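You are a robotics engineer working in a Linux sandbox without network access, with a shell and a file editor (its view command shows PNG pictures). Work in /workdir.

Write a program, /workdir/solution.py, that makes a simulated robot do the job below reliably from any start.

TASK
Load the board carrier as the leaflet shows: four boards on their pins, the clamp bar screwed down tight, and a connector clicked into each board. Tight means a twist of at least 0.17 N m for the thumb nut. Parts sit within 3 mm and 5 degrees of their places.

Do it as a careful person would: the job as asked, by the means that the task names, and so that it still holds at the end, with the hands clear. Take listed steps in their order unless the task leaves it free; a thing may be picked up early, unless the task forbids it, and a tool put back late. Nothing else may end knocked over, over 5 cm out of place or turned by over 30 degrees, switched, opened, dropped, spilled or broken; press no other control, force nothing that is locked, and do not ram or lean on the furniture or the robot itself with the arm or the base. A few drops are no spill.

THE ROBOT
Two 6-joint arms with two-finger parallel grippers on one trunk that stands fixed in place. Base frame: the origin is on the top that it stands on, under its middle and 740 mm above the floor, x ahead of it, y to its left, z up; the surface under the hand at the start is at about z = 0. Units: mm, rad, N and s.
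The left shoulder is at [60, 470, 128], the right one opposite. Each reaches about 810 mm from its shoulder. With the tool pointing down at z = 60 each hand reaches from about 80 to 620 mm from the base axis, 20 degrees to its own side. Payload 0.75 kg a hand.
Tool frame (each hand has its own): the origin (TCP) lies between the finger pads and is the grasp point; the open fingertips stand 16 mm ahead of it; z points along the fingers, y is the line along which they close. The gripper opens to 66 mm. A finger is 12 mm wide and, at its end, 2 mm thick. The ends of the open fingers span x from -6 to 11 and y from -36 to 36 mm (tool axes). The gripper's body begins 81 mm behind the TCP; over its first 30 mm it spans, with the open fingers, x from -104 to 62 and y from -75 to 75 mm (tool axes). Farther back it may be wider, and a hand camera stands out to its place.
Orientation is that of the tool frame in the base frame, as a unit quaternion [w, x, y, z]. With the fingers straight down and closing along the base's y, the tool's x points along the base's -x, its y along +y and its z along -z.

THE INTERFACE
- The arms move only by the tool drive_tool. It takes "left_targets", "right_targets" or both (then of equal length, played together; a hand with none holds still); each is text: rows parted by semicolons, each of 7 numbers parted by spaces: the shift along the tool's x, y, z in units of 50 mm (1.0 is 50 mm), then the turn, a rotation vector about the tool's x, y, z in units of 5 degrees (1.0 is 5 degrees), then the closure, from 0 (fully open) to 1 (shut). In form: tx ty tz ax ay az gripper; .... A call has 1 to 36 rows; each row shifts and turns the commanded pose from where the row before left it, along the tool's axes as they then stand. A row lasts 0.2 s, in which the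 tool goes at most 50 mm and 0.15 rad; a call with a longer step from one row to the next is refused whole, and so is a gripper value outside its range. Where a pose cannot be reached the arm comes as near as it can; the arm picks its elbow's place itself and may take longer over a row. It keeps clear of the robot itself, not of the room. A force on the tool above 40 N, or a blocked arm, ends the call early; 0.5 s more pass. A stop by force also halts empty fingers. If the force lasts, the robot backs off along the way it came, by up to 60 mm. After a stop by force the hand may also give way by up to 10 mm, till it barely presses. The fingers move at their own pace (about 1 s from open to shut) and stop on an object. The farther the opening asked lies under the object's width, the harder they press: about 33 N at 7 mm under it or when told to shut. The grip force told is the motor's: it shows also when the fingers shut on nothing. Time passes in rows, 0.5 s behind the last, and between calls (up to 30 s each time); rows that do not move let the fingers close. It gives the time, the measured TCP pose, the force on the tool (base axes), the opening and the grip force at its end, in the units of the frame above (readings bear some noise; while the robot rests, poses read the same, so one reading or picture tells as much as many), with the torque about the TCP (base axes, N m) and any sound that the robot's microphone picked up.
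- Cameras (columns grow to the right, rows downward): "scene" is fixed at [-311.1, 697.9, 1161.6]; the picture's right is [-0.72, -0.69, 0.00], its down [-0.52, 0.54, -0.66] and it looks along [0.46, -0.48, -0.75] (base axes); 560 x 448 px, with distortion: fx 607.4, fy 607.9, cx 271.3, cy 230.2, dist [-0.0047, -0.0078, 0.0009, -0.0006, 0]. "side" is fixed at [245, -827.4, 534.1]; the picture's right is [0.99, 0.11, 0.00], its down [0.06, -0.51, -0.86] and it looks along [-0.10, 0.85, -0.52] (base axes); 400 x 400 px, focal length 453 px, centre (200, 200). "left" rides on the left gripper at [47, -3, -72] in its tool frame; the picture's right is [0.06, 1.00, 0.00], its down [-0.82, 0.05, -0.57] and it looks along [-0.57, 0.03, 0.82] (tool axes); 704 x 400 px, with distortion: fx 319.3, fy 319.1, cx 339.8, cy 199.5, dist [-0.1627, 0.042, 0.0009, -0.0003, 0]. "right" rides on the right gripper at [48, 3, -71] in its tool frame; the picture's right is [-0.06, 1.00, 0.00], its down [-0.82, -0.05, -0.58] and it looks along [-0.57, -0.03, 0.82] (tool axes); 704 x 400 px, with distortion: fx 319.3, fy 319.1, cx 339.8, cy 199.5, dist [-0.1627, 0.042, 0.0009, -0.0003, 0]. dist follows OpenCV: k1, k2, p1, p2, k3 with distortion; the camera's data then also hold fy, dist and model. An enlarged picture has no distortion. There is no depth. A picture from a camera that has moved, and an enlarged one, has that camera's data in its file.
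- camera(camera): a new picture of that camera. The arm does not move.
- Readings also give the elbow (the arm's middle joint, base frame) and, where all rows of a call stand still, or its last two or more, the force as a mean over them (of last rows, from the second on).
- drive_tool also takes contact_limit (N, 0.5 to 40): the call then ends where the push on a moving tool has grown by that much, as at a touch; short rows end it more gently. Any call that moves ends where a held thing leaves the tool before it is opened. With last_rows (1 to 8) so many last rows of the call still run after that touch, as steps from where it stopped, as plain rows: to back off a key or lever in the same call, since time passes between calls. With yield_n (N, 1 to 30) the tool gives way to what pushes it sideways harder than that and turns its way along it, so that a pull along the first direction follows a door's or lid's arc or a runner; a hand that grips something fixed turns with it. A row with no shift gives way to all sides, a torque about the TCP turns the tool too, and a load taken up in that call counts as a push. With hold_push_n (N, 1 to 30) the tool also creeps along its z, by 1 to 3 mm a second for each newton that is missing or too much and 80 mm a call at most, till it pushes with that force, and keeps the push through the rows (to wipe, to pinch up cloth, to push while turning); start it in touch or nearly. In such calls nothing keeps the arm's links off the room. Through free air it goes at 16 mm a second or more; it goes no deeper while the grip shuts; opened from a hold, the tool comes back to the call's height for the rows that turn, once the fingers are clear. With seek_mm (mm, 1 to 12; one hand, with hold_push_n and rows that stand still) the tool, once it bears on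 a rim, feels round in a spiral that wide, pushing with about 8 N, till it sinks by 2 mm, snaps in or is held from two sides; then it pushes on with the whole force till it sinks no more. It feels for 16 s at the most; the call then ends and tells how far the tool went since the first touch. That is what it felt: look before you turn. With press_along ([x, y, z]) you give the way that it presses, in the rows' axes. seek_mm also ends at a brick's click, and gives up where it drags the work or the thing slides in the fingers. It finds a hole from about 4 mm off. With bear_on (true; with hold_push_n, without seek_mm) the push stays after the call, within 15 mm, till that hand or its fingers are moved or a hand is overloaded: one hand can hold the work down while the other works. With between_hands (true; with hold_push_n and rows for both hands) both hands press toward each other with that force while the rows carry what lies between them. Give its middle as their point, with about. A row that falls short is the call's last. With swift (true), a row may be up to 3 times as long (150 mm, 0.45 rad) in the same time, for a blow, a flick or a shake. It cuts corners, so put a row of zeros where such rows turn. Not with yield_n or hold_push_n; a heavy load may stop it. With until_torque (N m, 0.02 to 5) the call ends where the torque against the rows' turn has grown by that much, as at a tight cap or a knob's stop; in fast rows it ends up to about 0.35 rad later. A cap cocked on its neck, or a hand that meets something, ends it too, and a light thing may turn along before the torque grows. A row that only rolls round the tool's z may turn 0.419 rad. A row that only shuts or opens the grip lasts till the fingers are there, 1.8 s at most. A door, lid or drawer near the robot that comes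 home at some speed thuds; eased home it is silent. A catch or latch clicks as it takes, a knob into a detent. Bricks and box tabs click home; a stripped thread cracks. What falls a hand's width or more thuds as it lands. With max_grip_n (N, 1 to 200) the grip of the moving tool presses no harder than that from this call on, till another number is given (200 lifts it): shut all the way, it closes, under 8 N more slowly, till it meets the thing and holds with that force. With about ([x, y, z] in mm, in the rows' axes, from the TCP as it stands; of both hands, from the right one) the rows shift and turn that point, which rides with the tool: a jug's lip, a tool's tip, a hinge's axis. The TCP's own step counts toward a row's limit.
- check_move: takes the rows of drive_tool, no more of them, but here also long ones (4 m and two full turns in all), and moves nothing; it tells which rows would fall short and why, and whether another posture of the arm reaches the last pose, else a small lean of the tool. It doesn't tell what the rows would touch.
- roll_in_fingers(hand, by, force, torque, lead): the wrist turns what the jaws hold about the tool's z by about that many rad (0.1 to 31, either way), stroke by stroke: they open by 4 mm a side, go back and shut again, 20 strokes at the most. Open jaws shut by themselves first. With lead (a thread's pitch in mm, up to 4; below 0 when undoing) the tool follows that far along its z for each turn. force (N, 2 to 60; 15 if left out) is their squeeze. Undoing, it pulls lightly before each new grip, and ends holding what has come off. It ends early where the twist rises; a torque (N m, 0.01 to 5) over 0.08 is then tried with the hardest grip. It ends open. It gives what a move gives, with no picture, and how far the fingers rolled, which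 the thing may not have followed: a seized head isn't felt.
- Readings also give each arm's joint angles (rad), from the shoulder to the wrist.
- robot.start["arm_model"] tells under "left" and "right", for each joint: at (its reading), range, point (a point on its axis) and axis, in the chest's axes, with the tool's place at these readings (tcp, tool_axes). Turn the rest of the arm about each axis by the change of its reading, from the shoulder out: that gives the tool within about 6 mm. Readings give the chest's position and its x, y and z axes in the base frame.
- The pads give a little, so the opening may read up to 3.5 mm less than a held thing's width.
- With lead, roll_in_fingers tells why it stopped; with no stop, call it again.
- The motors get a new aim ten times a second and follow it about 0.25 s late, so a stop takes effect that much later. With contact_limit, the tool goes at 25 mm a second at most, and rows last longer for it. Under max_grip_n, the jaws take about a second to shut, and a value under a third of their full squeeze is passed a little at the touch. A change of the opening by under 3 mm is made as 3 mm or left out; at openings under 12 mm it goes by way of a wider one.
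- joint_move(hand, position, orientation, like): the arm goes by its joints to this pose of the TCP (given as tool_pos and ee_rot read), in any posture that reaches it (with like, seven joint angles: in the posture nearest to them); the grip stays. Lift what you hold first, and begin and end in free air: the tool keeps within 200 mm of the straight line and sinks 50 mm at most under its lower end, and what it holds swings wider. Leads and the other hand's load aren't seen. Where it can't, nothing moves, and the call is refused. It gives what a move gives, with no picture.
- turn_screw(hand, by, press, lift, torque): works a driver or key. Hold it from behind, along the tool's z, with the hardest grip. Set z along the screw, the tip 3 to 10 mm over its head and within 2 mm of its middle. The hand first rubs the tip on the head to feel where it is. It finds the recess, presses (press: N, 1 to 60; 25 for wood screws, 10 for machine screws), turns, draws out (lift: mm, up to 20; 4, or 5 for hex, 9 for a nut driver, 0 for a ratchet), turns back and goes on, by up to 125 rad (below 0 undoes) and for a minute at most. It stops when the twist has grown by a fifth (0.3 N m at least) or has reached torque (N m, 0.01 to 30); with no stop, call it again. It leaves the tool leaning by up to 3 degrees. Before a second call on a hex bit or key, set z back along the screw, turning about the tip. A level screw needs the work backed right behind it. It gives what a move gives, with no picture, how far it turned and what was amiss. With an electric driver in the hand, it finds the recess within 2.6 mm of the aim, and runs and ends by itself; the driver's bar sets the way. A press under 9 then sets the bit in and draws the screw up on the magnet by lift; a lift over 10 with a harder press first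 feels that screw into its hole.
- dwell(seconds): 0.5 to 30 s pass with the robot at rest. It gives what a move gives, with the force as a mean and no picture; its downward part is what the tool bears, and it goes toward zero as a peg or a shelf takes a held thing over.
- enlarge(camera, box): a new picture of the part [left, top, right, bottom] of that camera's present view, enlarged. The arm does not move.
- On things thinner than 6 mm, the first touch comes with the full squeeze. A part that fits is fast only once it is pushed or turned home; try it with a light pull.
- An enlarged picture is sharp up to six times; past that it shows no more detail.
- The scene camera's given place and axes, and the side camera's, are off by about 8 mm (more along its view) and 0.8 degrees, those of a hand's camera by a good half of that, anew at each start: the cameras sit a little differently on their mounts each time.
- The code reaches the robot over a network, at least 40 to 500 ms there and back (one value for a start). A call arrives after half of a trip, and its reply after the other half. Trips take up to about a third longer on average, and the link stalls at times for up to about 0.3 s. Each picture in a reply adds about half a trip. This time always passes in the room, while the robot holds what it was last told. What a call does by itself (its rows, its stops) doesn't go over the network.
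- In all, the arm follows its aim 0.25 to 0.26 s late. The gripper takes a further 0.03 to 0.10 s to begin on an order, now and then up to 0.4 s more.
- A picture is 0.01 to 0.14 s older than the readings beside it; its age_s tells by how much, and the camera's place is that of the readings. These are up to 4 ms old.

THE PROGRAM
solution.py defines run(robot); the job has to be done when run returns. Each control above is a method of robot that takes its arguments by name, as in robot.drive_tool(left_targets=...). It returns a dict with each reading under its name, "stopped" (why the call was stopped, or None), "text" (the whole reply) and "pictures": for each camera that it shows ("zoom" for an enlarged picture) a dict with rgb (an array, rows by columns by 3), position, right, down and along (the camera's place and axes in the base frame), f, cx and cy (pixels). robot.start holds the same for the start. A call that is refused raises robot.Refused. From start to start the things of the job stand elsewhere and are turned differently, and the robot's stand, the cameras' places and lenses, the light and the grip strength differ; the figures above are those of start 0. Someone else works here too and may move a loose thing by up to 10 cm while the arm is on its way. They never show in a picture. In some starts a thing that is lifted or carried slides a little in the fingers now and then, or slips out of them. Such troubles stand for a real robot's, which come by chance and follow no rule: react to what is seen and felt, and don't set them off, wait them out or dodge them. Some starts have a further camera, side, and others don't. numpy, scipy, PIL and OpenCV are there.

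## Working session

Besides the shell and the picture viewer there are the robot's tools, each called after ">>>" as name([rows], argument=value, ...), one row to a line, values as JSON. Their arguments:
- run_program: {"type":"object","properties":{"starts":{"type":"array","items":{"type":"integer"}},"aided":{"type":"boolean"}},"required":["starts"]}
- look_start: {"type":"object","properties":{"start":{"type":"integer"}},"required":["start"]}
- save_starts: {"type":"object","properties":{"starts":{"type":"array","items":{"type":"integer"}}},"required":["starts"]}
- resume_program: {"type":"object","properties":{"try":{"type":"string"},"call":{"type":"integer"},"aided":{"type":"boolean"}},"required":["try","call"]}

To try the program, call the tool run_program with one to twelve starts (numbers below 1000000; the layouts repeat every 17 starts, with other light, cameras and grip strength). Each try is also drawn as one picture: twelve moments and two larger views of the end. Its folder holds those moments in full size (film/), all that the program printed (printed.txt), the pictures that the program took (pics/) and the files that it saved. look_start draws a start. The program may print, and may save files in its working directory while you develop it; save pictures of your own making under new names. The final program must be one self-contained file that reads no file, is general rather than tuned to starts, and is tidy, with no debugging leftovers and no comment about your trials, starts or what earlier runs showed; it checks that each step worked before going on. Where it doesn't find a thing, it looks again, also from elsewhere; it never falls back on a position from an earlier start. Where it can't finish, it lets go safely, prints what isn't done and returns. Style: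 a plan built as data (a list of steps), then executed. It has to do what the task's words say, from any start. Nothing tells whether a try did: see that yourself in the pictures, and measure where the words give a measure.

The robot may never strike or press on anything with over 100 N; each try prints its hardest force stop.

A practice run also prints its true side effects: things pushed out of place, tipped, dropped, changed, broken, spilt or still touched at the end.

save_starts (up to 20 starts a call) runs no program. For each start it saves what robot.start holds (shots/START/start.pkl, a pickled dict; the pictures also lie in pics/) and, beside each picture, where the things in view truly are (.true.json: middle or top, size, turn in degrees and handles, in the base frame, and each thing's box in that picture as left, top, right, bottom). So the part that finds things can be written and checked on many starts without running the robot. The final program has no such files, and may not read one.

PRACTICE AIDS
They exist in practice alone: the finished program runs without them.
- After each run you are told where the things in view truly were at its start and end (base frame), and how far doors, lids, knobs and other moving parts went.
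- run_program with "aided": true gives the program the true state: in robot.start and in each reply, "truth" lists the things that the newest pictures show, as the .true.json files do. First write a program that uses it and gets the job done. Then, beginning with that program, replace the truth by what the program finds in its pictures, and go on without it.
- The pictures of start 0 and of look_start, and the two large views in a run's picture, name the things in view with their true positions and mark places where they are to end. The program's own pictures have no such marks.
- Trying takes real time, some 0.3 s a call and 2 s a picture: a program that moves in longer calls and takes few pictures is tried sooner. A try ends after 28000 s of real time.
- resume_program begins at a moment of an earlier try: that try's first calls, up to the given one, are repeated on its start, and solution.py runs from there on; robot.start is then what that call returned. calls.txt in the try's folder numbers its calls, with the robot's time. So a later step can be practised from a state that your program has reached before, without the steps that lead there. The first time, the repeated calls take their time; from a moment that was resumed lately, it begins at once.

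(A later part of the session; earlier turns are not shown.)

>>> run_program(starts=[130,131,132,133,134,135], aided=false)

```text
start 130: the program ran to its end; ended at 1162 s after 681 calls; force stops 0; side effects: none; picture: runs/056_start130/film.png
truly, at the start (base frame, mm): board carrier middle [296.0, -1.0, 31.0], turned -93.0 degrees; sensor board middle [306.0, 289.0, 17.0], turned -95.0 degrees; sensor board middle [297.0, 215.0, 17.0], turned -100.0 degrees; sensor board middle [389.0, 279.0, 17.0], turned -98.0 degrees; sensor board middle [381.0, 205.0, 17.0], turned -94.0 degrees; clamp bar middle [394.0, -36.0, 17.0], turned -91.0 degrees; sensor connector middle [355.0, -213.0, 19.0], turned -103.0 degrees; sensor connector middle [478.0, -240.0, 19.0], turned -15.0 degrees; sensor connector middle [110.0, -262.0, 19.0], turned -114.0 degrees; sensor connector middle [266.0, -225.0, 19.0], turned 78.0 degrees; thumb nut middle [401.0, -357.0, 7.0], turned 32.0 degrees; thumb nut middle [537.0, -240.0, 7.0], turned -45.0 degrees; bar rest middle [394.0, -36.0, 6.0], turned -91.0 degrees; carrier leaflet middle [568.0, 48.0, 133.0], turned -86.0 degrees; board rest middle [343.0, 247.0, 6.0], turned -97.0 degrees; red scrap tray middle [315.0, 460.0, 15.0], turned -90.0 degrees
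truly, at the end (base frame, mm): board carrier middle [295.0, -1.0, 31.0], turned -93.0 degrees; sensor board middle [297.0, 29.0, 37.0], turned -93.0 degrees; sensor board middle [291.0, -91.0, 37.0], turned -93.0 degrees; sensor board middle [300.0, 88.0, 37.0], turned -93.0 degrees; sensor board middle [294.0, -31.0, 37.0], turned -93.0 degrees; clamp bar middle [308.0, -1.0, 47.0], turned 87.0 degrees; sensor connector middle [279.0, -30.0, 53.0], turned -93.0 degrees; sensor connector middle [285.0, 89.0, 53.0], turned -93.0 degrees; sensor connector middle [282.0, 29.0, 53.0], turned -93.0 degrees; sensor connector middle [276.0, -90.0, 53.0], turned -93.0 degrees; thumb nut middle [300.0, -134.0, 59.0], turned -176.0 degrees; thumb nut middle [314.0, 130.0, 59.0], turned -60.0 degrees; red scrap tray middle [315.0, 460.0, 15.0], turned -90.0 degrees; board rest middle [343.0, 247.0, 6.0], turned -97.0 degrees; scorched sensor plug middle [414.0, 630.0, 19.0], turned -84.0 degrees; sensor unit leaflet middle [604.0, 660.0, 133.0], turned -90.0 degrees
done: cameras checked
done: carrier and parts found
done: board 4 on its pins
done: board 3 on its pins
done: board 2 on its pins
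done: board 1 on its pins
done: clamp bar on the studs
done: thumb nut 1 on its stud
done: thumb nut 1 run down
done: thumb nut 2 on its stud
done: thumb nut 2 run down
the nut took a twist of 0.29 N m
done: thumb nut 2 tight
the nut took a twist of 0.26 N m
done: thumb nut 1 tight
done: connector clicked into board 4
done: connector clicked into board 3
done: connector clicked into board 2
done: connector clicked into board 1
done: hands clear

start 131: the program ran to its end; ended at 1194 s after 731 calls; force stops 0; side effects: none; picture: runs/056_start131/film.png
truly, at the start (base frame, mm): board carrier middle [243.0, -18.0, 31.0], turned -89.0 degrees; sensor board middle [207.0, 311.0, 17.0], turned -104.0 degrees; sensor board middle [187.0, 240.0, 17.0], turned -109.0 degrees; sensor board middle [288.0, 288.0, 17.0], turned -107.0 degrees; sensor board middle [267.0, 216.0, 17.0], turned -103.0 degrees; clamp bar middle [395.0, 5.0, 17.0], turned -93.0 degrees; sensor connector middle [92.0, 9.0, 19.0], turned -93.0 degrees; sensor connector middle [330.0, -220.0, 19.0], turned -100.0 degrees; sensor connector middle [141.0, 59.0, 19.0], turned -11.0 degrees; sensor connector middle [361.0, -286.0, 19.0], turned 52.0 degrees; thumb nut middle [432.0, -340.0, 7.0], turned -39.0 degrees; thumb nut middle [181.0, -271.0, 7.0], turned 147.0 degrees; board rest middle [237.0, 264.0, 6.0], turned -106.0 degrees; bar rest middle [395.0, 5.0, 6.0], turned -93.0 degrees; carrier leaflet middle [544.0, -56.0, 133.0], turned -91.0 degrees; red scrap tray middle [265.0, 460.0, 15.0], turned -90.0 degrees
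truly, at the end (base frame, mm): board carrier middle [241.0, -19.0, 31.0], turned -89.0 degrees; sensor board middle [240.0, 71.0, 37.0], turned -89.0 degrees; sensor board middle [242.0, -48.0, 37.0], turned -89.0 degrees; sensor board middle [241.0, 11.0, 37.0], turned -89.0 degrees; sensor board middle [243.0, -108.0, 37.0], turned -89.0 degrees; clamp bar middle [254.0, -18.0, 47.0], turned -89.0 degrees; sensor connector middle [225.0, 71.0, 53.0], turned -90.0 degrees; sensor connector middle [228.0, -108.0, 53.0], turned -89.0 degrees; sensor connector middle [227.0, -49.0, 53.0], turned -89.0 degrees; sensor connector middle [226.0, 11.0, 53.0], turned -88.0 degrees; thumb nut middle [255.0, -150.0, 59.0], turned -78.0 degrees; thumb nut middle [251.0, 114.0, 59.0], turned 119.0 degrees; red scrap tray middle [265.0, 460.0, 15.0], turned -90.0 degrees; board rest middle [237.0, 264.0, 6.0], turned -106.0 degrees; scorched sensor plug middle [364.0, 630.0, 19.0], turned -84.0 degrees; sensor unit leaflet middle [553.0, 660.0, 133.0], turned -90.0 degrees
done: cameras checked
done: carrier and parts found
done: board 4 on its pins
done: board 3 on its pins
done: board 2 on its pins
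done: board 1 on its pins
done: clamp bar on the studs
done: thumb nut 1 on its stud
done: thumb nut 1 run down
done: thumb nut 2 on its stud
done: thumb nut 2 run down
the nut took a twist of 0.33 N m
done: thumb nut 2 tight
the nut took a twist of 0.28 N m
done: thumb nut 1 tight
done: connector clicked into board 4
done: connector clicked into board 3
done: connector clicked into board 2
done: connector clicked into board 1
done: hands clear

start 132: the program ran to its end; ended at 1281 s after 742 calls; force stops 0; side effects: none; picture: runs/056_start132/film.png
truly, at the start (base frame, mm): board carrier middle [290.0, -24.0, 31.0], turned 77.0 degrees; sensor board middle [222.0, 326.0, 17.0], turned -89.0 degrees; sensor board middle [220.0, 252.0, 17.0], turned -94.0 degrees; sensor board middle [306.0, 324.0, 17.0], turned -92.0 degrees; sensor board middle [304.0, 250.0, 17.0], turned -88.0 degrees; clamp bar middle [438.0, 27.0, 17.0], turned -93.0 degrees; sensor connector middle [142.0, -338.0, 19.0], turned -165.0 degrees; sensor connector middle [459.0, -228.0, 19.0], turned -60.0 degrees; sensor connector middle [372.0, -240.0, 19.0], turned 178.0 degrees; sensor connector middle [244.0, -255.0, 19.0], turned 115.0 degrees; thumb nut middle [441.0, -274.0, 7.0], turned -171.0 degrees; thumb nut middle [408.0, -365.0, 7.0], turned 94.0 degrees; bar rest middle [438.0, 27.0, 6.0], turned -93.0 degrees; carrier leaflet middle [582.0, 72.0, 133.0], turned -88.0 degrees; board rest middle [263.0, 288.0, 6.0], turned -91.0 degrees; red scrap tray middle [315.0, 460.0, 15.0], turned -90.0 degrees
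truly, at the end (base frame, mm): board carrier middle [289.0, -23.0, 31.0], turned 77.0 degrees; sensor board middle [309.0, 64.0, 37.0], turned 77.0 degrees; sensor board middle [282.0, -52.0, 37.0], turned 77.0 degrees; sensor board middle [295.0, 6.0, 37.0], turned 77.0 degrees; sensor board middle [269.0, -111.0, 37.0], turned 76.0 degrees; clamp bar middle [277.0, -20.0, 47.0], turned -103.0 degrees; sensor connector middle [323.0, 61.0, 53.0], turned 77.0 degrees; sensor connector middle [310.0, 3.0, 53.0], turned 77.0 degrees; sensor connector middle [297.0, -56.0, 53.0], turned 77.0 degrees; sensor connector middle [284.0, -115.0, 53.0], turned 76.0 degrees; thumb nut middle [248.0, -149.0, 59.0], turned -77.0 degrees; thumb nut middle [307.0, 108.0, 59.0], turned 113.0 degrees; red scrap tray middle [315.0, 460.0, 15.0], turned -90.0 degrees; board rest middle [263.0, 288.0, 6.0], turned -91.0 degrees; scorched sensor plug middle [414.0, 630.0, 19.0], turned -84.0 degrees; sensor unit leaflet middle [603.0, 660.0, 133.0], turned -90.0 degrees
done: cameras checked
done: carrier and parts found
done: board 1 on its pins
done: board 2 on its pins
done: board 3 on its pins
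done: board 4 on its pins
done: clamp bar on the studs
done: thumb nut 1 on its stud
done: thumb nut 1 run down
setback at 'thumb nut 2 on its stud': the left hand was stopped: stopped in row 4 (left hand): the held thing left the tool; the commanded pose is now the measured one
done: thumb nut 2 on its stud
done: thumb nut 2 run down
the nut took a twist of 0.26 N m
done: thumb nut 2 tight
the nut took a twist of 0.30 N m
done: thumb nut 1 tight
done: connector clicked into board 1
done: connector clicked into board 2
done: connector clicked into board 3
done: connector clicked into board 4
done: hands clear

start 133: the program ran to its end; ended at 1379 s after 745 calls; force stops 0; side effects: none; picture: runs/056_start133/film.png
truly, at the start (base frame, mm): board carrier middle [256.0, -47.0, 31.0], turned -90.0 degrees; sensor board middle [157.0, 259.0, 17.0], turned -75.0 degrees; sensor board middle [174.0, 186.0, 17.0], turned -80.0 degrees; sensor board middle [238.0, 278.0, 17.0], turned -78.0 degrees; sensor board middle [255.0, 206.0, 17.0], turned -74.0 degrees; clamp bar middle [350.0, 7.0, 17.0], turned -88.0 degrees; sensor connector middle [218.0, -230.0, 19.0], turned 29.0 degrees; sensor connector middle [479.0, -267.0, 19.0], turned -175.0 degrees; sensor connector middle [177.0, -43.0, 19.0], turned -93.0 degrees; sensor connector middle [372.0, -218.0, 19.0], turned -179.0 degrees; thumb nut middle [88.0, -74.0, 7.0], turned 31.0 degrees; thumb nut middle [318.0, -360.0, 7.0], turned 22.0 degrees; bar rest middle [350.0, 7.0, 6.0], turned -88.0 degrees; carrier leaflet middle [530.0, -18.0, 133.0], turned -90.0 degrees; board rest middle [206.0, 232.0, 6.0], turned -77.0 degrees; red scrap tray middle [265.0, 460.0, 15.0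], turned -90.0 degrees
truly, at the end (base frame, mm): board carrier middle [255.0, -47.0, 31.0], turned -90.0 degrees; sensor board middle [255.0, -17.0, 37.0], turned -91.0 degrees; sensor board middle [255.0, -137.0, 37.0], turned -90.0 degrees; sensor board middle [255.0, 42.0, 37.0], turned -90.0 degrees; sensor board middle [255.0, -78.0, 37.0], turned -90.0 degrees; clamp bar middle [268.0, -47.0, 47.0], turned -90.0 degrees; sensor connector middle [240.0, -137.0, 53.0], turned -90.0 degrees; sensor connector middle [240.0, 42.0, 53.0], turned -90.0 degrees; sensor connector middle [240.0, -78.0, 53.0], turned -90.0 degrees; sensor connector middle [240.0, -17.0, 53.0], turned -91.0 degrees; thumb nut middle [268.0, 84.0, 59.0], turned 128.0 degrees; thumb nut middle [266.0, -180.0, 59.0], turned -163.0 degrees; red scrap tray middle [265.0, 460.0, 15.0], turned -90.0 degrees; board rest middle [206.0, 232.0, 6.0], turned -77.0 degrees; scorched sensor plug middle [364.0, 630.0, 19.0], turned -84.0 degrees; sensor unit leaflet middle [553.0, 660.0, 133.0], turned -90.0 degrees
done: cameras checked
done: carrier and parts found
done: board 4 on its pins
done: board 3 on its pins
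done: board 2 on its pins
done: board 1 on its pins
done: clamp bar on the studs
setback at 'thumb nut 1 on its stud': the nut is not seen where it should be
done: thumb nut 1 on its stud
done: thumb nut 1 run down
done: thumb nut 2 on its stud
done: thumb nut 2 run down
the nut took a twist of 0.26 N m
done: thumb nut 2 tight
the nut took a twist of 0.26 N m
done: thumb nut 1 tight
done: connector clicked into board 4
done: connector clicked into board 3
done: connector clicked into board 2
done: connector clicked into board 1
done: hands clear

start 134: the program ran to its end; ended at 1413 s after 789 calls; force stops 0; side effects: none; picture: runs/056_start134/film.png
truly, at the start (base frame, mm): board carrier middle [207.0, -26.0, 31.0], turned 135.0 degrees; sensor board middle [190.0, 262.0, 17.0], turned -98.0 degrees; sensor board middle [178.0, 189.0, 17.0], turned -103.0 degrees; sensor board middle [273.0, 248.0, 17.0], turned -101.0 degrees; sensor board middle [260.0, 175.0, 17.0], turned -97.0 degrees; clamp bar middle [405.0, 57.0, 17.0], turned -96.0 degrees; sensor connector middle [340.0, -211.0, 19.0], turned 140.0 degrees; sensor connector middle [189.0, -249.0, 19.0], turned 177.0 degrees; sensor connector middle [397.0, -269.0, 19.0], turned -83.0 degrees; sensor connector middle [446.0, -166.0, 19.0], turned -128.0 degrees; thumb nut middle [212.0, -300.0, 7.0], turned 82.0 degrees; thumb nut middle [309.0, -366.0, 7.0], turned -12.0 degrees; bar rest middle [405.0, 57.0, 6.0], turned -96.0 degrees; board rest middle [225.0, 218.0, 6.0], turned -100.0 degrees; carrier leaflet middle [615.0, 32.0, 133.0], turned -90.0 degrees; red scrap tray middle [315.0, 460.0, 15.0], turned -90.0 degrees
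truly, at the end (base frame, mm): board carrier middle [207.0, -25.0, 31.0], turned 133.0 degrees; sensor board middle [186.0, -3.0, 37.0], turned 133.0 degrees; sensor board middle [227.0, -47.0, 37.0], turned 133.0 degrees; sensor board middle [145.0, 40.0, 37.0], turned 133.0 degrees; sensor board middle [269.0, -91.0, 37.0], turned 133.0 degrees; clamp bar middle [198.0, -34.0, 47.0], turned 133.0 degrees; sensor connector middle [280.0, -80.0, 53.0], turned 133.0 degrees; sensor connector middle [238.0, -37.0, 53.0], turned 133.0 degrees; sensor connector middle [156.0, 51.0, 53.0], turned 133.0 degrees; sensor connector middle [197.0, 7.0, 53.0], turned 133.0 degrees; thumb nut middle [289.0, -130.0, 59.0], turned 175.0 degrees; thumb nut middle [108.0, 63.0, 59.0], turned 41.0 degrees; red scrap tray middle [315.0, 460.0, 15.0], turned -90.0 degrees; board rest middle [225.0, 218.0, 6.0], turned -100.0 degrees; scorched sensor plug middle [414.0, 630.0, 19.0], turned -84.0 degrees; sensor unit leaflet middle [604.0, 660.0, 133.0], turned -90.0 degrees
done: cameras checked
done: carrier and parts found
done: board 1 on its pins
done: board 2 on its pins
done: board 3 on its pins
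done: board 4 on its pins
done: clamp bar on the studs
setback at 'thumb nut 1 on its stud': the nut is not in the right hand
done: thumb nut 1 on its stud
done: thumb nut 1 run down
done: thumb nut 2 on its stud
done: thumb nut 2 run down
the nut took a twist of 0.29 N m
done: thumb nut 2 tight
the nut took a twist of 0.25 N m
done: thumb nut 1 tight
done: connector clicked into board 1
done: connector clicked into board 2
done: connector clicked into board 3
done: connector clicked into board 4
done: hands clear

start 135: the program ran to its end; ended at 1114 s after 701 calls; force stops 0; side effects: none; picture: runs/056_start135/film.png
truly, at the start (base frame, mm): board carrier middle [214.0, -145.0, 31.0], turned -103.0 degrees; sensor board middle [292.0, 216.0, 17.0], turned -96.0 degrees; sensor board middle [282.0, 142.0, 17.0], turned -101.0 degrees; sensor board middle [375.0, 204.0, 17.0], turned -99.0 degrees; sensor board middle [365.0, 131.0, 17.0], turned -95.0 degrees; clamp bar middle [362.0, -136.0, 17.0], turned -83.0 degrees; sensor connector middle [453.0, -198.0, 19.0], turned -103.0 degrees; sensor connector middle [361.0, -429.0, 19.0], turned -90.0 degrees; sensor connector middle [55.0, -309.0, 19.0], turned 165.0 degrees; sensor connector middle [424.0, -95.0, 19.0], turned 54.0 degrees; thumb nut middle [367.0, -480.0, 7.0], turned 172.0 degrees; thumb nut middle [430.0, -372.0, 7.0], turned -147.0 degrees; board rest middle [329.0, 173.0, 6.0], turned -98.0 degrees; bar rest middle [362.0, -136.0, 6.0], turned -83.0 degrees; carrier leaflet middle [604.0, -120.0, 133.0], turned -90.0 degrees; red scrap tray middle [315.0, 360.0, 15.0], turned -90.0 degrees
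truly, at the end (base frame, mm): board carrier middle [214.0, -146.0, 31.0], turned -103.0 degrees; sensor board middle [221.0, -117.0, 37.0], turned -103.0 degrees; sensor board middle [194.0, -233.0, 37.0], turned -103.0 degrees; sensor board middle [235.0, -58.0, 37.0], turned -103.0 degrees; sensor board middle [207.0, -175.0, 37.0], turned -103.0 degrees; clamp bar middle [226.0, -148.0, 47.0], turned -103.0 degrees; sensor connector middle [206.0, -113.0, 53.0], turned -103.0 degrees; sensor connector middle [220.0, -55.0, 53.0], turned -103.0 degrees; sensor connector middle [179.0, -230.0, 53.0], turned -103.0 degrees; sensor connector middle [193.0, -171.0, 53.0], turned -103.0 degrees; thumb nut middle [195.0, -277.0, 59.0], turned -45.0 degrees; thumb nut middle [256.0, -20.0, 59.0], turned 162.0 degrees; red scrap tray middle [315.0, 360.0, 15.0], turned -90.0 degrees; scorched sensor plug middle [414.0, 530.0, 19.0], turned -84.0 degrees; board rest middle [329.0, 173.0, 6.0], turned -98.0 degrees; bar rest middle [362.0, -136.0, 6.0], turned -83.0 degrees
done: cameras checked
done: carrier and parts found
done: board 4 on its pins
done: board 3 on its pins
done: board 2 on its pins
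done: board 1 on its pins
done: clamp bar on the studs
done: thumb nut 1 on its stud
done: thumb nut 1 run down
done: thumb nut 2 on its stud
done: thumb nut 2 run down
the nut took a twist of 0.28 N m
done: thumb nut 2 tight
the nut took a twist of 0.30 N m
done: thumb nut 1 tight
done: connector clicked into board 4
done: connector clicked into board 3
done: connector clicked into board 2
done: connector clicked into board 1
done: hands clear
```

```bash
cd /workdir; ls; cmp solution.py old/solution_056.py && echo same; wc -l solution.py
```

```text
__pycache__
build.py
dev.py
dr.py
drv_full.py
ed.py
fstat.sh
g_board.pkl
g_car.pkl
g_car0.pkl
geo_poses.pkl
gfit.py
lg.sh
off.py
old
p2.py
p_hyst.py
pics
plot.py
runs
shots
solution.py
src
start0
t1.py
t10.py
t11.py
t12.py
t13.py
t14.py
t15.py
t16.py
t17.py
t18.py
t19.py
t2.py
t20.py
t3.py
t4.py
t5.py
t6.py
t7.py
t8.py
t9.py
tile.py
v
x_bar.py
x_glide.py
x_hyst.py
x_self.py
x_slip.py
xarm.py
same
2288 solution.py
```

>>> run_program(starts=[144,145,139,141,143,137], aided=false)

```text
start 144: the program ran to its end; ended at 1471 s after 761 calls; force stops 0; side effects: none; picture: runs/057_start144/film.png
truly, at the start (base frame, mm): board carrier middle [145.0, -200.0, 31.0], turned 105.0 degrees; sensor board middle [245.0, 218.0, 17.0], turned -76.0 degrees; sensor board middle [261.0, 145.0, 17.0], turned -81.0 degrees; sensor board middle [327.0, 235.0, 17.0], turned -79.0 degrees; sensor board middle [343.0, 163.0, 17.0], turned -75.0 degrees; clamp bar middle [332.0, -224.0, 17.0], turned -110.0 degrees; sensor connector middle [474.0, -215.0, 19.0], turned -115.0 degrees; sensor connector middle [377.0, -418.0, 19.0], turned -161.0 degrees; sensor connector middle [503.0, -447.0, 19.0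], turned 147.0 degrees; sensor connector middle [428.0, -409.0, 19.0], turned -121.0 degrees; thumb nut middle [464.0, -122.0, 7.0], turned 163.0 degrees; thumb nut middle [381.0, -510.0, 7.0], turned 31.0 degrees; scorched sensor plug middle [414.0, 530.0, 19.0], turned -84.0 degrees; red scrap tray middle [315.0, 360.0, 15.0], turned -90.0 degrees; sensor unit leaflet middle [604.0, 560.0, 133.0], turned -90.0 degrees; bar rest middle [332.0, -224.0, 6.0], turned -110.0 degrees
truly, at the end (base frame, mm): board carrier middle [144.0, -200.0, 31.0], turned 105.0 degrees; sensor board middle [121.0, -113.0, 37.0], turned 105.0 degrees; sensor board middle [166.0, -287.0, 37.0], turned 104.0 degrees; sensor board middle [151.0, -229.0, 37.0], turned 104.0 degrees; sensor board middle [136.0, -171.0, 37.0], turned 105.0 degrees; clamp bar middle [131.0, -203.0, 47.0], turned -75.0 degrees; sensor connector middle [136.0, -109.0, 53.0], turned 105.0 degrees; sensor connector middle [181.0, -283.0, 53.0], turned 104.0 degrees; sensor connector middle [151.0, -167.0, 53.0], turned 104.0 degrees; sensor connector middle [166.0, -225.0, 53.0], turned 104.0 degrees; thumb nut middle [99.0, -75.0, 59.0], turned 168.0 degrees; thumb nut middle [165.0, -331.0, 59.0], turned 126.0 degrees; red scrap tray middle [315.0, 360.0, 15.0], turned -90.0 degrees; bar rest middle [332.0, -224.0, 6.0], turned -110.0 degrees; board rest middle [294.0, 190.0, 6.0], turned -78.0 degrees; sensor unit leaflet middle [604.0, 560.0, 133.0], turned -90.0 degrees
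done: cameras checked
done: carrier and parts found
done: board 1 on its pins
done: board 2 on its pins
done: board 3 on its pins
done: board 4 on its pins
done: clamp bar on the studs
done: thumb nut 1 on its stud
done: thumb nut 1 run down
done: thumb nut 2 on its stud
done: thumb nut 2 run down
the nut took a twist of 0.29 N m
done: thumb nut 2 tight
the nut took a twist of 0.31 N m
done: thumb nut 1 tight
done: connector clicked into board 1
done: connector clicked into board 2
done: connector clicked into board 3
done: connector clicked into board 4
done: hands clear

start 145: the program ran to its end; ended at 1235 s after 705 calls; force stops 0; side effects: none; picture: runs/057_start145/film.png
truly, at the start (base frame, mm): board carrier middle [180.0, -194.0, 31.0], turned 156.0 degrees; sensor board middle [214.0, 69.0, 17.0], turned -93.0 degrees; sensor board middle [207.0, -5.0, 17.0], turned -98.0 degrees; sensor board middle [297.0, 61.0, 17.0], turned -96.0 degrees; sensor board middle [291.0, -13.0, 17.0], turned -92.0 degrees; clamp bar middle [427.0, -117.0, 17.0], turned -106.0 degrees; sensor connector middle [407.0, -357.0, 19.0], turned -17.0 degrees; sensor connector middle [217.0, -390.0, 19.0], turned -129.0 degrees; sensor connector middle [289.0, -389.0, 19.0], turned -33.0 degrees; sensor connector middle [378.0, -449.0, 19.0], turned -98.0 degrees; thumb nut middle [516.0, -484.0, 7.0], turned -138.0 degrees; thumb nut middle [336.0, -581.0, 7.0], turned 92.0 degrees; scorched sensor plug middle [414.0, 430.0, 19.0], turned -84.0 degrees; sensor unit leaflet middle [604.0, 460.0, 133.0], turned -90.0 degrees; red scrap tray middle [315.0, 260.0, 15.0], turned -90.0 degrees; carrier leaflet middle [605.0, -234.0, 133.0], turned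 -90.0 degrees
truly, at the end (base frame, mm): board carrier middle [179.0, -196.0, 31.0], turned 156.0 degrees; sensor board middle [206.0, -208.0, 37.0], turned 156.0 degrees; sensor board middle [96.0, -159.0, 37.0], turned 156.0 degrees; sensor board middle [151.0, -184.0, 37.0], turned 156.0 degrees; sensor board middle [261.0, -232.0, 37.0], turned 156.0 degrees; clamp bar middle [173.0, -207.0, 47.0], turned -24.0 degrees; sensor connector middle [102.0, -145.0, 53.0], turned 156.0 degrees; sensor connector middle [212.0, -194.0, 53.0], turned 156.0 degrees; sensor connector middle [267.0, -218.0, 53.0], turned 157.0 degrees; sensor connector middle [157.0, -170.0, 53.0], turned 156.0 degrees; thumb nut middle [53.0, -154.0, 59.0], turned -28.0 degrees; thumb nut middle [295.0, -260.0, 59.0], turned -124.0 degrees; scorched sensor plug middle [414.0, 430.0, 19.0], turned -84.0 degrees; red scrap tray middle [315.0, 260.0, 15.0], turned -90.0 degrees; sensor unit leaflet middle [604.0, 460.0, 133.0], turned -90.0 degrees; carrier leaflet middle [605.0, -234.0, 133.0], turned -90.0 degrees
done: cameras checked
done: carrier and parts found
done: board 1 on its pins
done: board 4 on its pins
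done: board 2 on its pins
done: board 3 on its pins
done: clamp bar on the studs
done: thumb nut 1 on its stud
done: thumb nut 1 run down
done: thumb nut 2 on its stud
done: thumb nut 2 run down
the nut took a twist of 0.29 N m
done: thumb nut 2 tight
the nut took a twist of 0.28 N m
done: thumb nut 1 tight
done: connector clicked into board 1
done: connector clicked into board 4
done: connector clicked into board 2
done: connector clicked into board 3
done: hands clear

start 139: the program ran to its end; ended at 1368 s after 708 calls; force stops 0; side effects: none; picture: runs/057_start139/film.png
truly, at the start (base frame, mm): board carrier middle [245.0, -33.0, 31.0], turned 79.0 degrees; sensor board middle [204.0, 278.0, 17.0], turned -66.0 degrees; sensor board middle [231.0, 209.0, 17.0], turned -71.0 degrees; sensor board middle [282.0, 309.0, 17.0], turned -69.0 degrees; sensor board middle [309.0, 240.0, 17.0], turned -65.0 degrees; clamp bar middle [423.0, -2.0, 17.0], turned -90.0 degrees; sensor connector middle [272.0, -241.0, 19.0], turned -125.0 degrees; sensor connector middle [126.0, -260.0, 19.0], turned -7.0 degrees; sensor connector middle [473.0, 7.0, 19.0], turned -138.0 degrees; sensor connector middle [135.0, -305.0, 19.0], turned -62.0 degrees; thumb nut middle [369.0, 37.0, 7.0], turned -28.0 degrees; thumb nut middle [335.0, -285.0, 7.0], turned 60.0 degrees; bar rest middle [423.0, -2.0, 6.0], turned -90.0 degrees; carrier leaflet middle [609.0, 16.0, 133.0], turned -88.0 degrees; board rest middle [256.0, 259.0, 6.0], turned -68.0 degrees
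truly, at the end (base frame, mm): board carrier middle [244.0, -32.0, 31.0], turned 79.0 degrees; sensor board middle [249.0, -3.0, 37.0], turned 79.0 degrees; sensor board middle [238.0, -62.0, 37.0], turned 79.0 degrees; sensor board middle [260.0, 56.0, 37.0], turned 79.0 degrees; sensor board middle [227.0, -121.0, 37.0], turned 80.0 degrees; clamp bar middle [231.0, -30.0, 47.0], turned 79.0 degrees; sensor connector middle [242.0, -124.0, 53.0], turned 79.0 degrees; sensor connector middle [253.0, -65.0, 53.0], turned 79.0 degrees; sensor connector middle [275.0, 53.0, 53.0], turned 79.0 degrees; sensor connector middle [264.0, -6.0, 53.0], turned 79.0 degrees; thumb nut middle [256.0, 99.0, 59.0], turned 106.0 degrees; thumb nut middle [207.0, -160.0, 59.0], turned 168.0 degrees; red scrap tray middle [315.0, 460.0, 15.0], turned -90.0 degrees; board rest middle [256.0, 259.0, 6.0], turned -68.0 degrees; scorched sensor plug middle [414.0, 630.0, 19.0], turned -84.0 degrees; sensor unit leaflet middle [604.0, 660.0, 133.0], turned -90.0 degrees
done: cameras checked
done: carrier and parts found
done: board 1 on its pins
done: board 2 on its pins
done: board 3 on its pins
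done: board 4 on its pins
done: clamp bar on the studs
done: thumb nut 1 on its stud
done: thumb nut 1 run down
done: thumb nut 2 on its stud
done: thumb nut 2 run down
the nut took a twist of 0.28 N m
done: thumb nut 2 tight
the nut took a twist of 0.27 N m
done: thumb nut 1 tight
done: connector clicked into board 1
done: connector clicked into board 2
done: connector clicked into board 3
done: connector clicked into board 4
done: hands clear

start 141: the program ran to its end; ended at 1285 s after 715 calls; force stops 0; side effects: none; picture: runs/057_start141/film.png
truly, at the start (base frame, mm): board carrier middle [180.0, 32.0, 31.0], turned 107.0 degrees; sensor board middle [329.0, 344.0, 17.0], turned -94.0 degrees; sensor board middle [321.0, 270.0, 17.0], turned -99.0 degrees; sensor board middle [412.0, 336.0, 17.0], turned -97.0 degrees; sensor board middle [405.0, 262.0, 17.0], turned -93.0 degrees; clamp bar middle [435.0, 60.0, 17.0], turned -89.0 degrees; sensor connector middle [215.0, -240.0, 19.0], turned -57.0 degrees; sensor connector middle [368.0, -171.0, 19.0], turned 73.0 degrees; sensor connector middle [331.0, 90.0, 19.0], turned -177.0 degrees; sensor connector middle [323.0, -196.0, 19.0], turned 116.0 degrees; thumb nut middle [302.0, -297.0, 7.0], turned -32.0 degrees; thumb nut middle [473.0, -344.0, 7.0], turned 115.0 degrees; bar rest middle [435.0, 60.0, 6.0], turned -89.0 degrees; board rest middle [367.0, 303.0, 6.0], turned -96.0 degrees; carrier leaflet middle [595.0, 25.0, 133.0], turned -96.0 degrees; red scrap tray middle [315.0, 510.0, 15.0], turned -90.0 degrees
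truly, at the end (base frame, mm): board carrier middle [179.0, 31.0, 31.0], turned 106.0 degrees; sensor board middle [171.0, 60.0, 37.0], turned 106.0 degrees; sensor board middle [204.0, -56.0, 37.0], turned 106.0 degrees; sensor board middle [154.0, 117.0, 37.0], turned 106.0 degrees; sensor board middle [188.0, 2.0, 37.0], turned 106.0 degrees; clamp bar middle [167.0, 27.0, 47.0], turned -74.0 degrees; sensor connector middle [169.0, 122.0, 53.0], turned 106.0 degrees; sensor connector middle [185.0, 64.0, 53.0], turned 106.0 degrees; sensor connector middle [203.0, 7.0, 53.0], turned 106.0 degrees; sensor connector middle [219.0, -51.0, 53.0], turned 106.0 degrees; thumb nut middle [204.0, -99.0, 59.0], turned 104.0 degrees; thumb nut middle [131.0, 155.0, 59.0], turned 144.0 degrees; red scrap tray middle [315.0, 510.0, 15.0], turned -90.0 degrees; board rest middle [367.0, 303.0, 6.0], turned -96.0 degrees; scorched sensor plug middle [414.0, 680.0, 19.0], turned -84.0 degrees; bar rest middle [435.0, 60.0, 6.0], turned -89.0 degrees
done: cameras checked
done: carrier and parts found
done: board 1 on its pins
done: board 2 on its pins
done: board 3 on its pins
done: board 4 on its pins
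done: clamp bar on the studs
done: thumb nut 1 on its stud
done: thumb nut 1 run down
done: thumb nut 2 on its stud
done: thumb nut 2 run down
the nut took a twist of 0.30 N m
done: thumb nut 2 tight
the nut took a twist of 0.26 N m
done: thumb nut 1 tight
done: connector clicked into board 1
done: connector clicked into board 2
done: connector clicked into board 3
done: connector clicked into board 4
done: hands clear

start 143: the program ran to its end; ended at 1396 s after 751 calls; force stops 0; side effects: none; picture: runs/057_start143/film.png
truly, at the start (base frame, mm): board carrier middle [217.0, 47.0, 31.0], turned -126.0 degrees; sensor board middle [199.0, 350.0, 17.0], turned -93.0 degrees; sensor board middle [193.0, 277.0, 17.0], turned -98.0 degrees; sensor board middle [283.0, 343.0, 17.0], turned -96.0 degrees; sensor board middle [277.0, 270.0, 17.0], turned -92.0 degrees; clamp bar middle [414.0, 93.0, 17.0], turned -87.0 degrees; sensor connector middle [563.0, -189.0, 19.0], turned -159.0 degrees; sensor connector middle [372.0, -218.0, 19.0], turned 9.0 degrees; sensor connector middle [381.0, -109.0, 19.0], turned 41.0 degrees; sensor connector middle [317.0, -210.0, 19.0], turned 100.0 degrees; thumb nut middle [328.0, -363.0, 7.0], turned -53.0 degrees; thumb nut middle [405.0, -280.0, 7.0], turned 17.0 degrees; bar rest middle [414.0, 93.0, 6.0], turned -87.0 degrees; carrier leaflet middle [566.0, 96.0, 133.0], turned -88.0 degrees; board rest middle [238.0, 310.0, 6.0], turned -95.0 degrees; red scrap tray middle [315.0, 510.0, 15.0], turned -90.0 degrees
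truly, at the end (base frame, mm): board carrier middle [216.0, 48.0, 31.0], turned -125.0 degrees; sensor board middle [268.0, 122.0, 37.0], turned -125.0 degrees; sensor board middle [165.0, -25.0, 37.0], turned -125.0 degrees; sensor board middle [234.0, 72.0, 37.0], turned -125.0 degrees; sensor board middle [199.0, 23.0, 37.0], turned -125.0 degrees; clamp bar middle [227.0, 41.0, 47.0], turned 55.0 degrees; sensor connector middle [256.0, 130.0, 53.0], turned -125.0 degrees; sensor connector middle [221.0, 81.0, 53.0], turned -125.0 degrees; sensor connector middle [152.0, -17.0, 53.0], turned -125.0 degrees; sensor connector middle [187.0, 32.0, 53.0], turned -125.0 degrees; thumb nut middle [150.0, -67.0, 59.0], turned 142.0 degrees; thumb nut middle [302.0, 149.0, 59.0], turned -86.0 degrees; red scrap tray middle [315.0, 510.0, 15.0], turned -90.0 degrees; board rest middle [238.0, 310.0, 6.0], turned -95.0 degrees; scorched sensor plug middle [414.0, 680.0, 19.0], turned -84.0 degrees; bar rest middle [414.0, 93.0, 6.0], turned -87.0 degrees
done: cameras checked
done: carrier and parts found
done: board 4 on its pins
done: board 3 on its pins
done: board 2 on its pins
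done: board 1 on its pins
done: clamp bar on the studs
done: thumb nut 1 on its stud
done: thumb nut 1 run down
done: thumb nut 2 on its stud
done: thumb nut 2 run down
the nut took a twist of 0.34 N m
done: thumb nut 2 tight
the nut took a twist of 0.28 N m
done: thumb nut 1 tight
done: connector clicked into board 4
done: connector clicked into board 3
done: connector clicked into board 2
done: connector clicked into board 1
done: hands clear

start 137: the program ran to its end; ended at 1093 s after 655 calls; force stops 0; side effects: none; picture: runs/057_start137/film.png
truly, at the start (base frame, mm): board carrier middle [302.0, -3.0, 31.0], turned -93.0 degrees; sensor board middle [251.0, 310.0, 17.0], turned -91.0 degrees; sensor board middle [247.0, 237.0, 17.0], turned -96.0 degrees; sensor board middle [335.0, 306.0, 17.0], turned -94.0 degrees; sensor board middle [331.0, 232.0, 17.0], turned -90.0 degrees; clamp bar middle [429.0, -47.0, 17.0], turned -89.0 degrees; sensor connector middle [257.0, -264.0, 19.0], turned 126.0 degrees; sensor connector middle [175.0, -45.0, 19.0], turned 115.0 degrees; sensor connector middle [360.0, -296.0, 19.0], turned -72.0 degrees; sensor connector middle [359.0, -253.0, 19.0], turned -89.0 degrees; thumb nut middle [187.0, 103.0, 7.0], turned -153.0 degrees; thumb nut middle [173.0, -247.0, 7.0], turned 109.0 degrees; bar rest middle [429.0, -47.0, 6.0], turned -89.0 degrees; board rest middle [291.0, 271.0, 6.0], turned -93.0 degrees; carrier leaflet middle [612.0, -90.0, 133.0], turned -92.0 degrees; red scrap tray middle [315.0, 460.0, 15.0], turned -90.0 degrees
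truly, at the end (base frame, mm): board carrier middle [299.0, -2.0, 31.0], turned -92.0 degrees; sensor board middle [302.0, 87.0, 37.0], turned -92.0 degrees; sensor board middle [298.0, -33.0, 37.0], turned -92.0 degrees; sensor board middle [300.0, 28.0, 37.0], turned -92.0 degrees; sensor board middle [295.0, -92.0, 37.0], turned -92.0 degrees; clamp bar middle [312.0, -2.0, 47.0], turned -92.0 degrees; sensor connector middle [283.0, -32.0, 53.0], turned -92.0 degrees; sensor connector middle [280.0, -91.0, 53.0], turned -92.0 degrees; sensor connector middle [285.0, 29.0, 53.0], turned -93.0 degrees; sensor connector middle [287.0, 88.0, 53.0], turned -92.0 degrees; thumb nut middle [316.0, 129.0, 59.0], turned 124.0 degrees; thumb nut middle [306.0, -135.0, 59.0], turned -79.0 degrees; red scrap tray middle [315.0, 460.0, 15.0], turned -90.0 degrees; board rest middle [291.0, 271.0, 6.0], turned -93.0 degrees; scorched sensor plug middle [414.0, 630.0, 19.0], turned -84.0 degrees; sensor unit leaflet middle [603.0, 660.0, 133.0], turned -90.0 degrees
done: cameras checked
done: carrier and parts found
done: board 4 on its pins
done: board 3 on its pins
done: board 2 on its pins
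done: board 1 on its pins
done: clamp bar on the studs
done: thumb nut 1 on its stud
done: thumb nut 1 run down
done: thumb nut 2 on its stud
done: thumb nut 2 run down
the nut took a twist of 0.27 N m
done: thumb nut 2 tight
the nut took a twist of 0.27 N m
done: thumb nut 1 tight
done: connector clicked into board 4
done: connector clicked into board 3
done: connector clicked into board 2
done: connector clicked into board 1
done: hands clear
```

```bash
cd /workdir; for d in runs/056_* runs/057_*; do echo "== $d"; grep -v '^done:' $d/printed.txt; done; ls runs/057_start144 runs/057_start144/film; cmp solution.py old/solution_056.py && echo same; grep -n '#' solution.py | head -80
```

```text
== runs/056_start130
the nut took a twist of 0.29 N m
the nut took a twist of 0.26 N m
== runs/056_start131
the nut took a twist of 0.33 N m
the nut took a twist of 0.28 N m
== runs/056_start132
setback at 'thumb nut 2 on its stud': the left hand was stopped: stopped in row 4 (left hand): the held thing left the tool; the commanded pose is now the measured one
the nut took a twist of 0.26 N m
the nut took a twist of 0.30 N m
== runs/056_start133
setback at 'thumb nut 1 on its stud': the nut is not seen where it should be
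the nut took a twist of 0.26 N m
the nut took a twist of 0.26 N m
== runs/056_start134
setback at 'thumb nut 1 on its stud': the nut is not in the right hand
the nut took a twist of 0.29 N m
the nut took a twist of 0.25 N m
== runs/056_start135
the nut took a twist of 0.28 N m
the nut took a twist of 0.30 N m
== runs/057_start137
the nut took a twist of 0.27 N m
the nut took a twist of 0.27 N m
== runs/057_start139
the nut took a twist of 0.28 N m
the nut took a twist of 0.27 N m
== runs/057_start141
the nut took a twist of 0.30 N m
the nut took a twist of 0.26 N m
== runs/057_start143
the nut took a twist of 0.34 N m
the nut took a twist of 0.28 N m
== runs/057_start144
the nut took a twist of 0.29 N m
the nut took a twist of 0.31 N m
== runs/057_start145
the nut took a twist of 0.29 N m
the nut took a twist of 0.28 N m
runs/057_start144:
calls.txt
film
film.png
pics
printed.txt
solution.py

runs/057_start144/film:
00_0s.png
01_42s.png
02_99s.png
03_155s.png
04_227s.png
05_318s.png
06_507s.png
07_712s.png
08_883s.png
09_1033s.png
10_1271s.png
11_1471s.png
same
23:# ---------------------------------------------------------------- poses (4 x 4, mm)
98:# ---------------------------------------------------------------- shapes
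216:# ---------------------------------------------------------------- pictures
401:# ---------------------------------------------------------------- the gripper and the parts
571:# ---------------------------------------------------------------- kinematics
626:# ---------------------------------------------------------------- a hand and its camera
879:# ---------------------------------------------------------------- the bench: what stands where, and ways through it
1041:# ---------------------------------------------------------------- a map of the bench, and patterns in it
1173:# ---------------------------------------------------------------- finding the parts, and the arms' own errors
1502:# ---------------------------------------------------------------- choosing a hand and a hold
1718:# ---------------------------------------------------------------- looking at parts
1819:# ---------------------------------------------------------------- picking up and putting down
2054:# ---------------------------------------------------------------- screwing a nut down
2189:# ---------------------------------------------------------------- the plan
```

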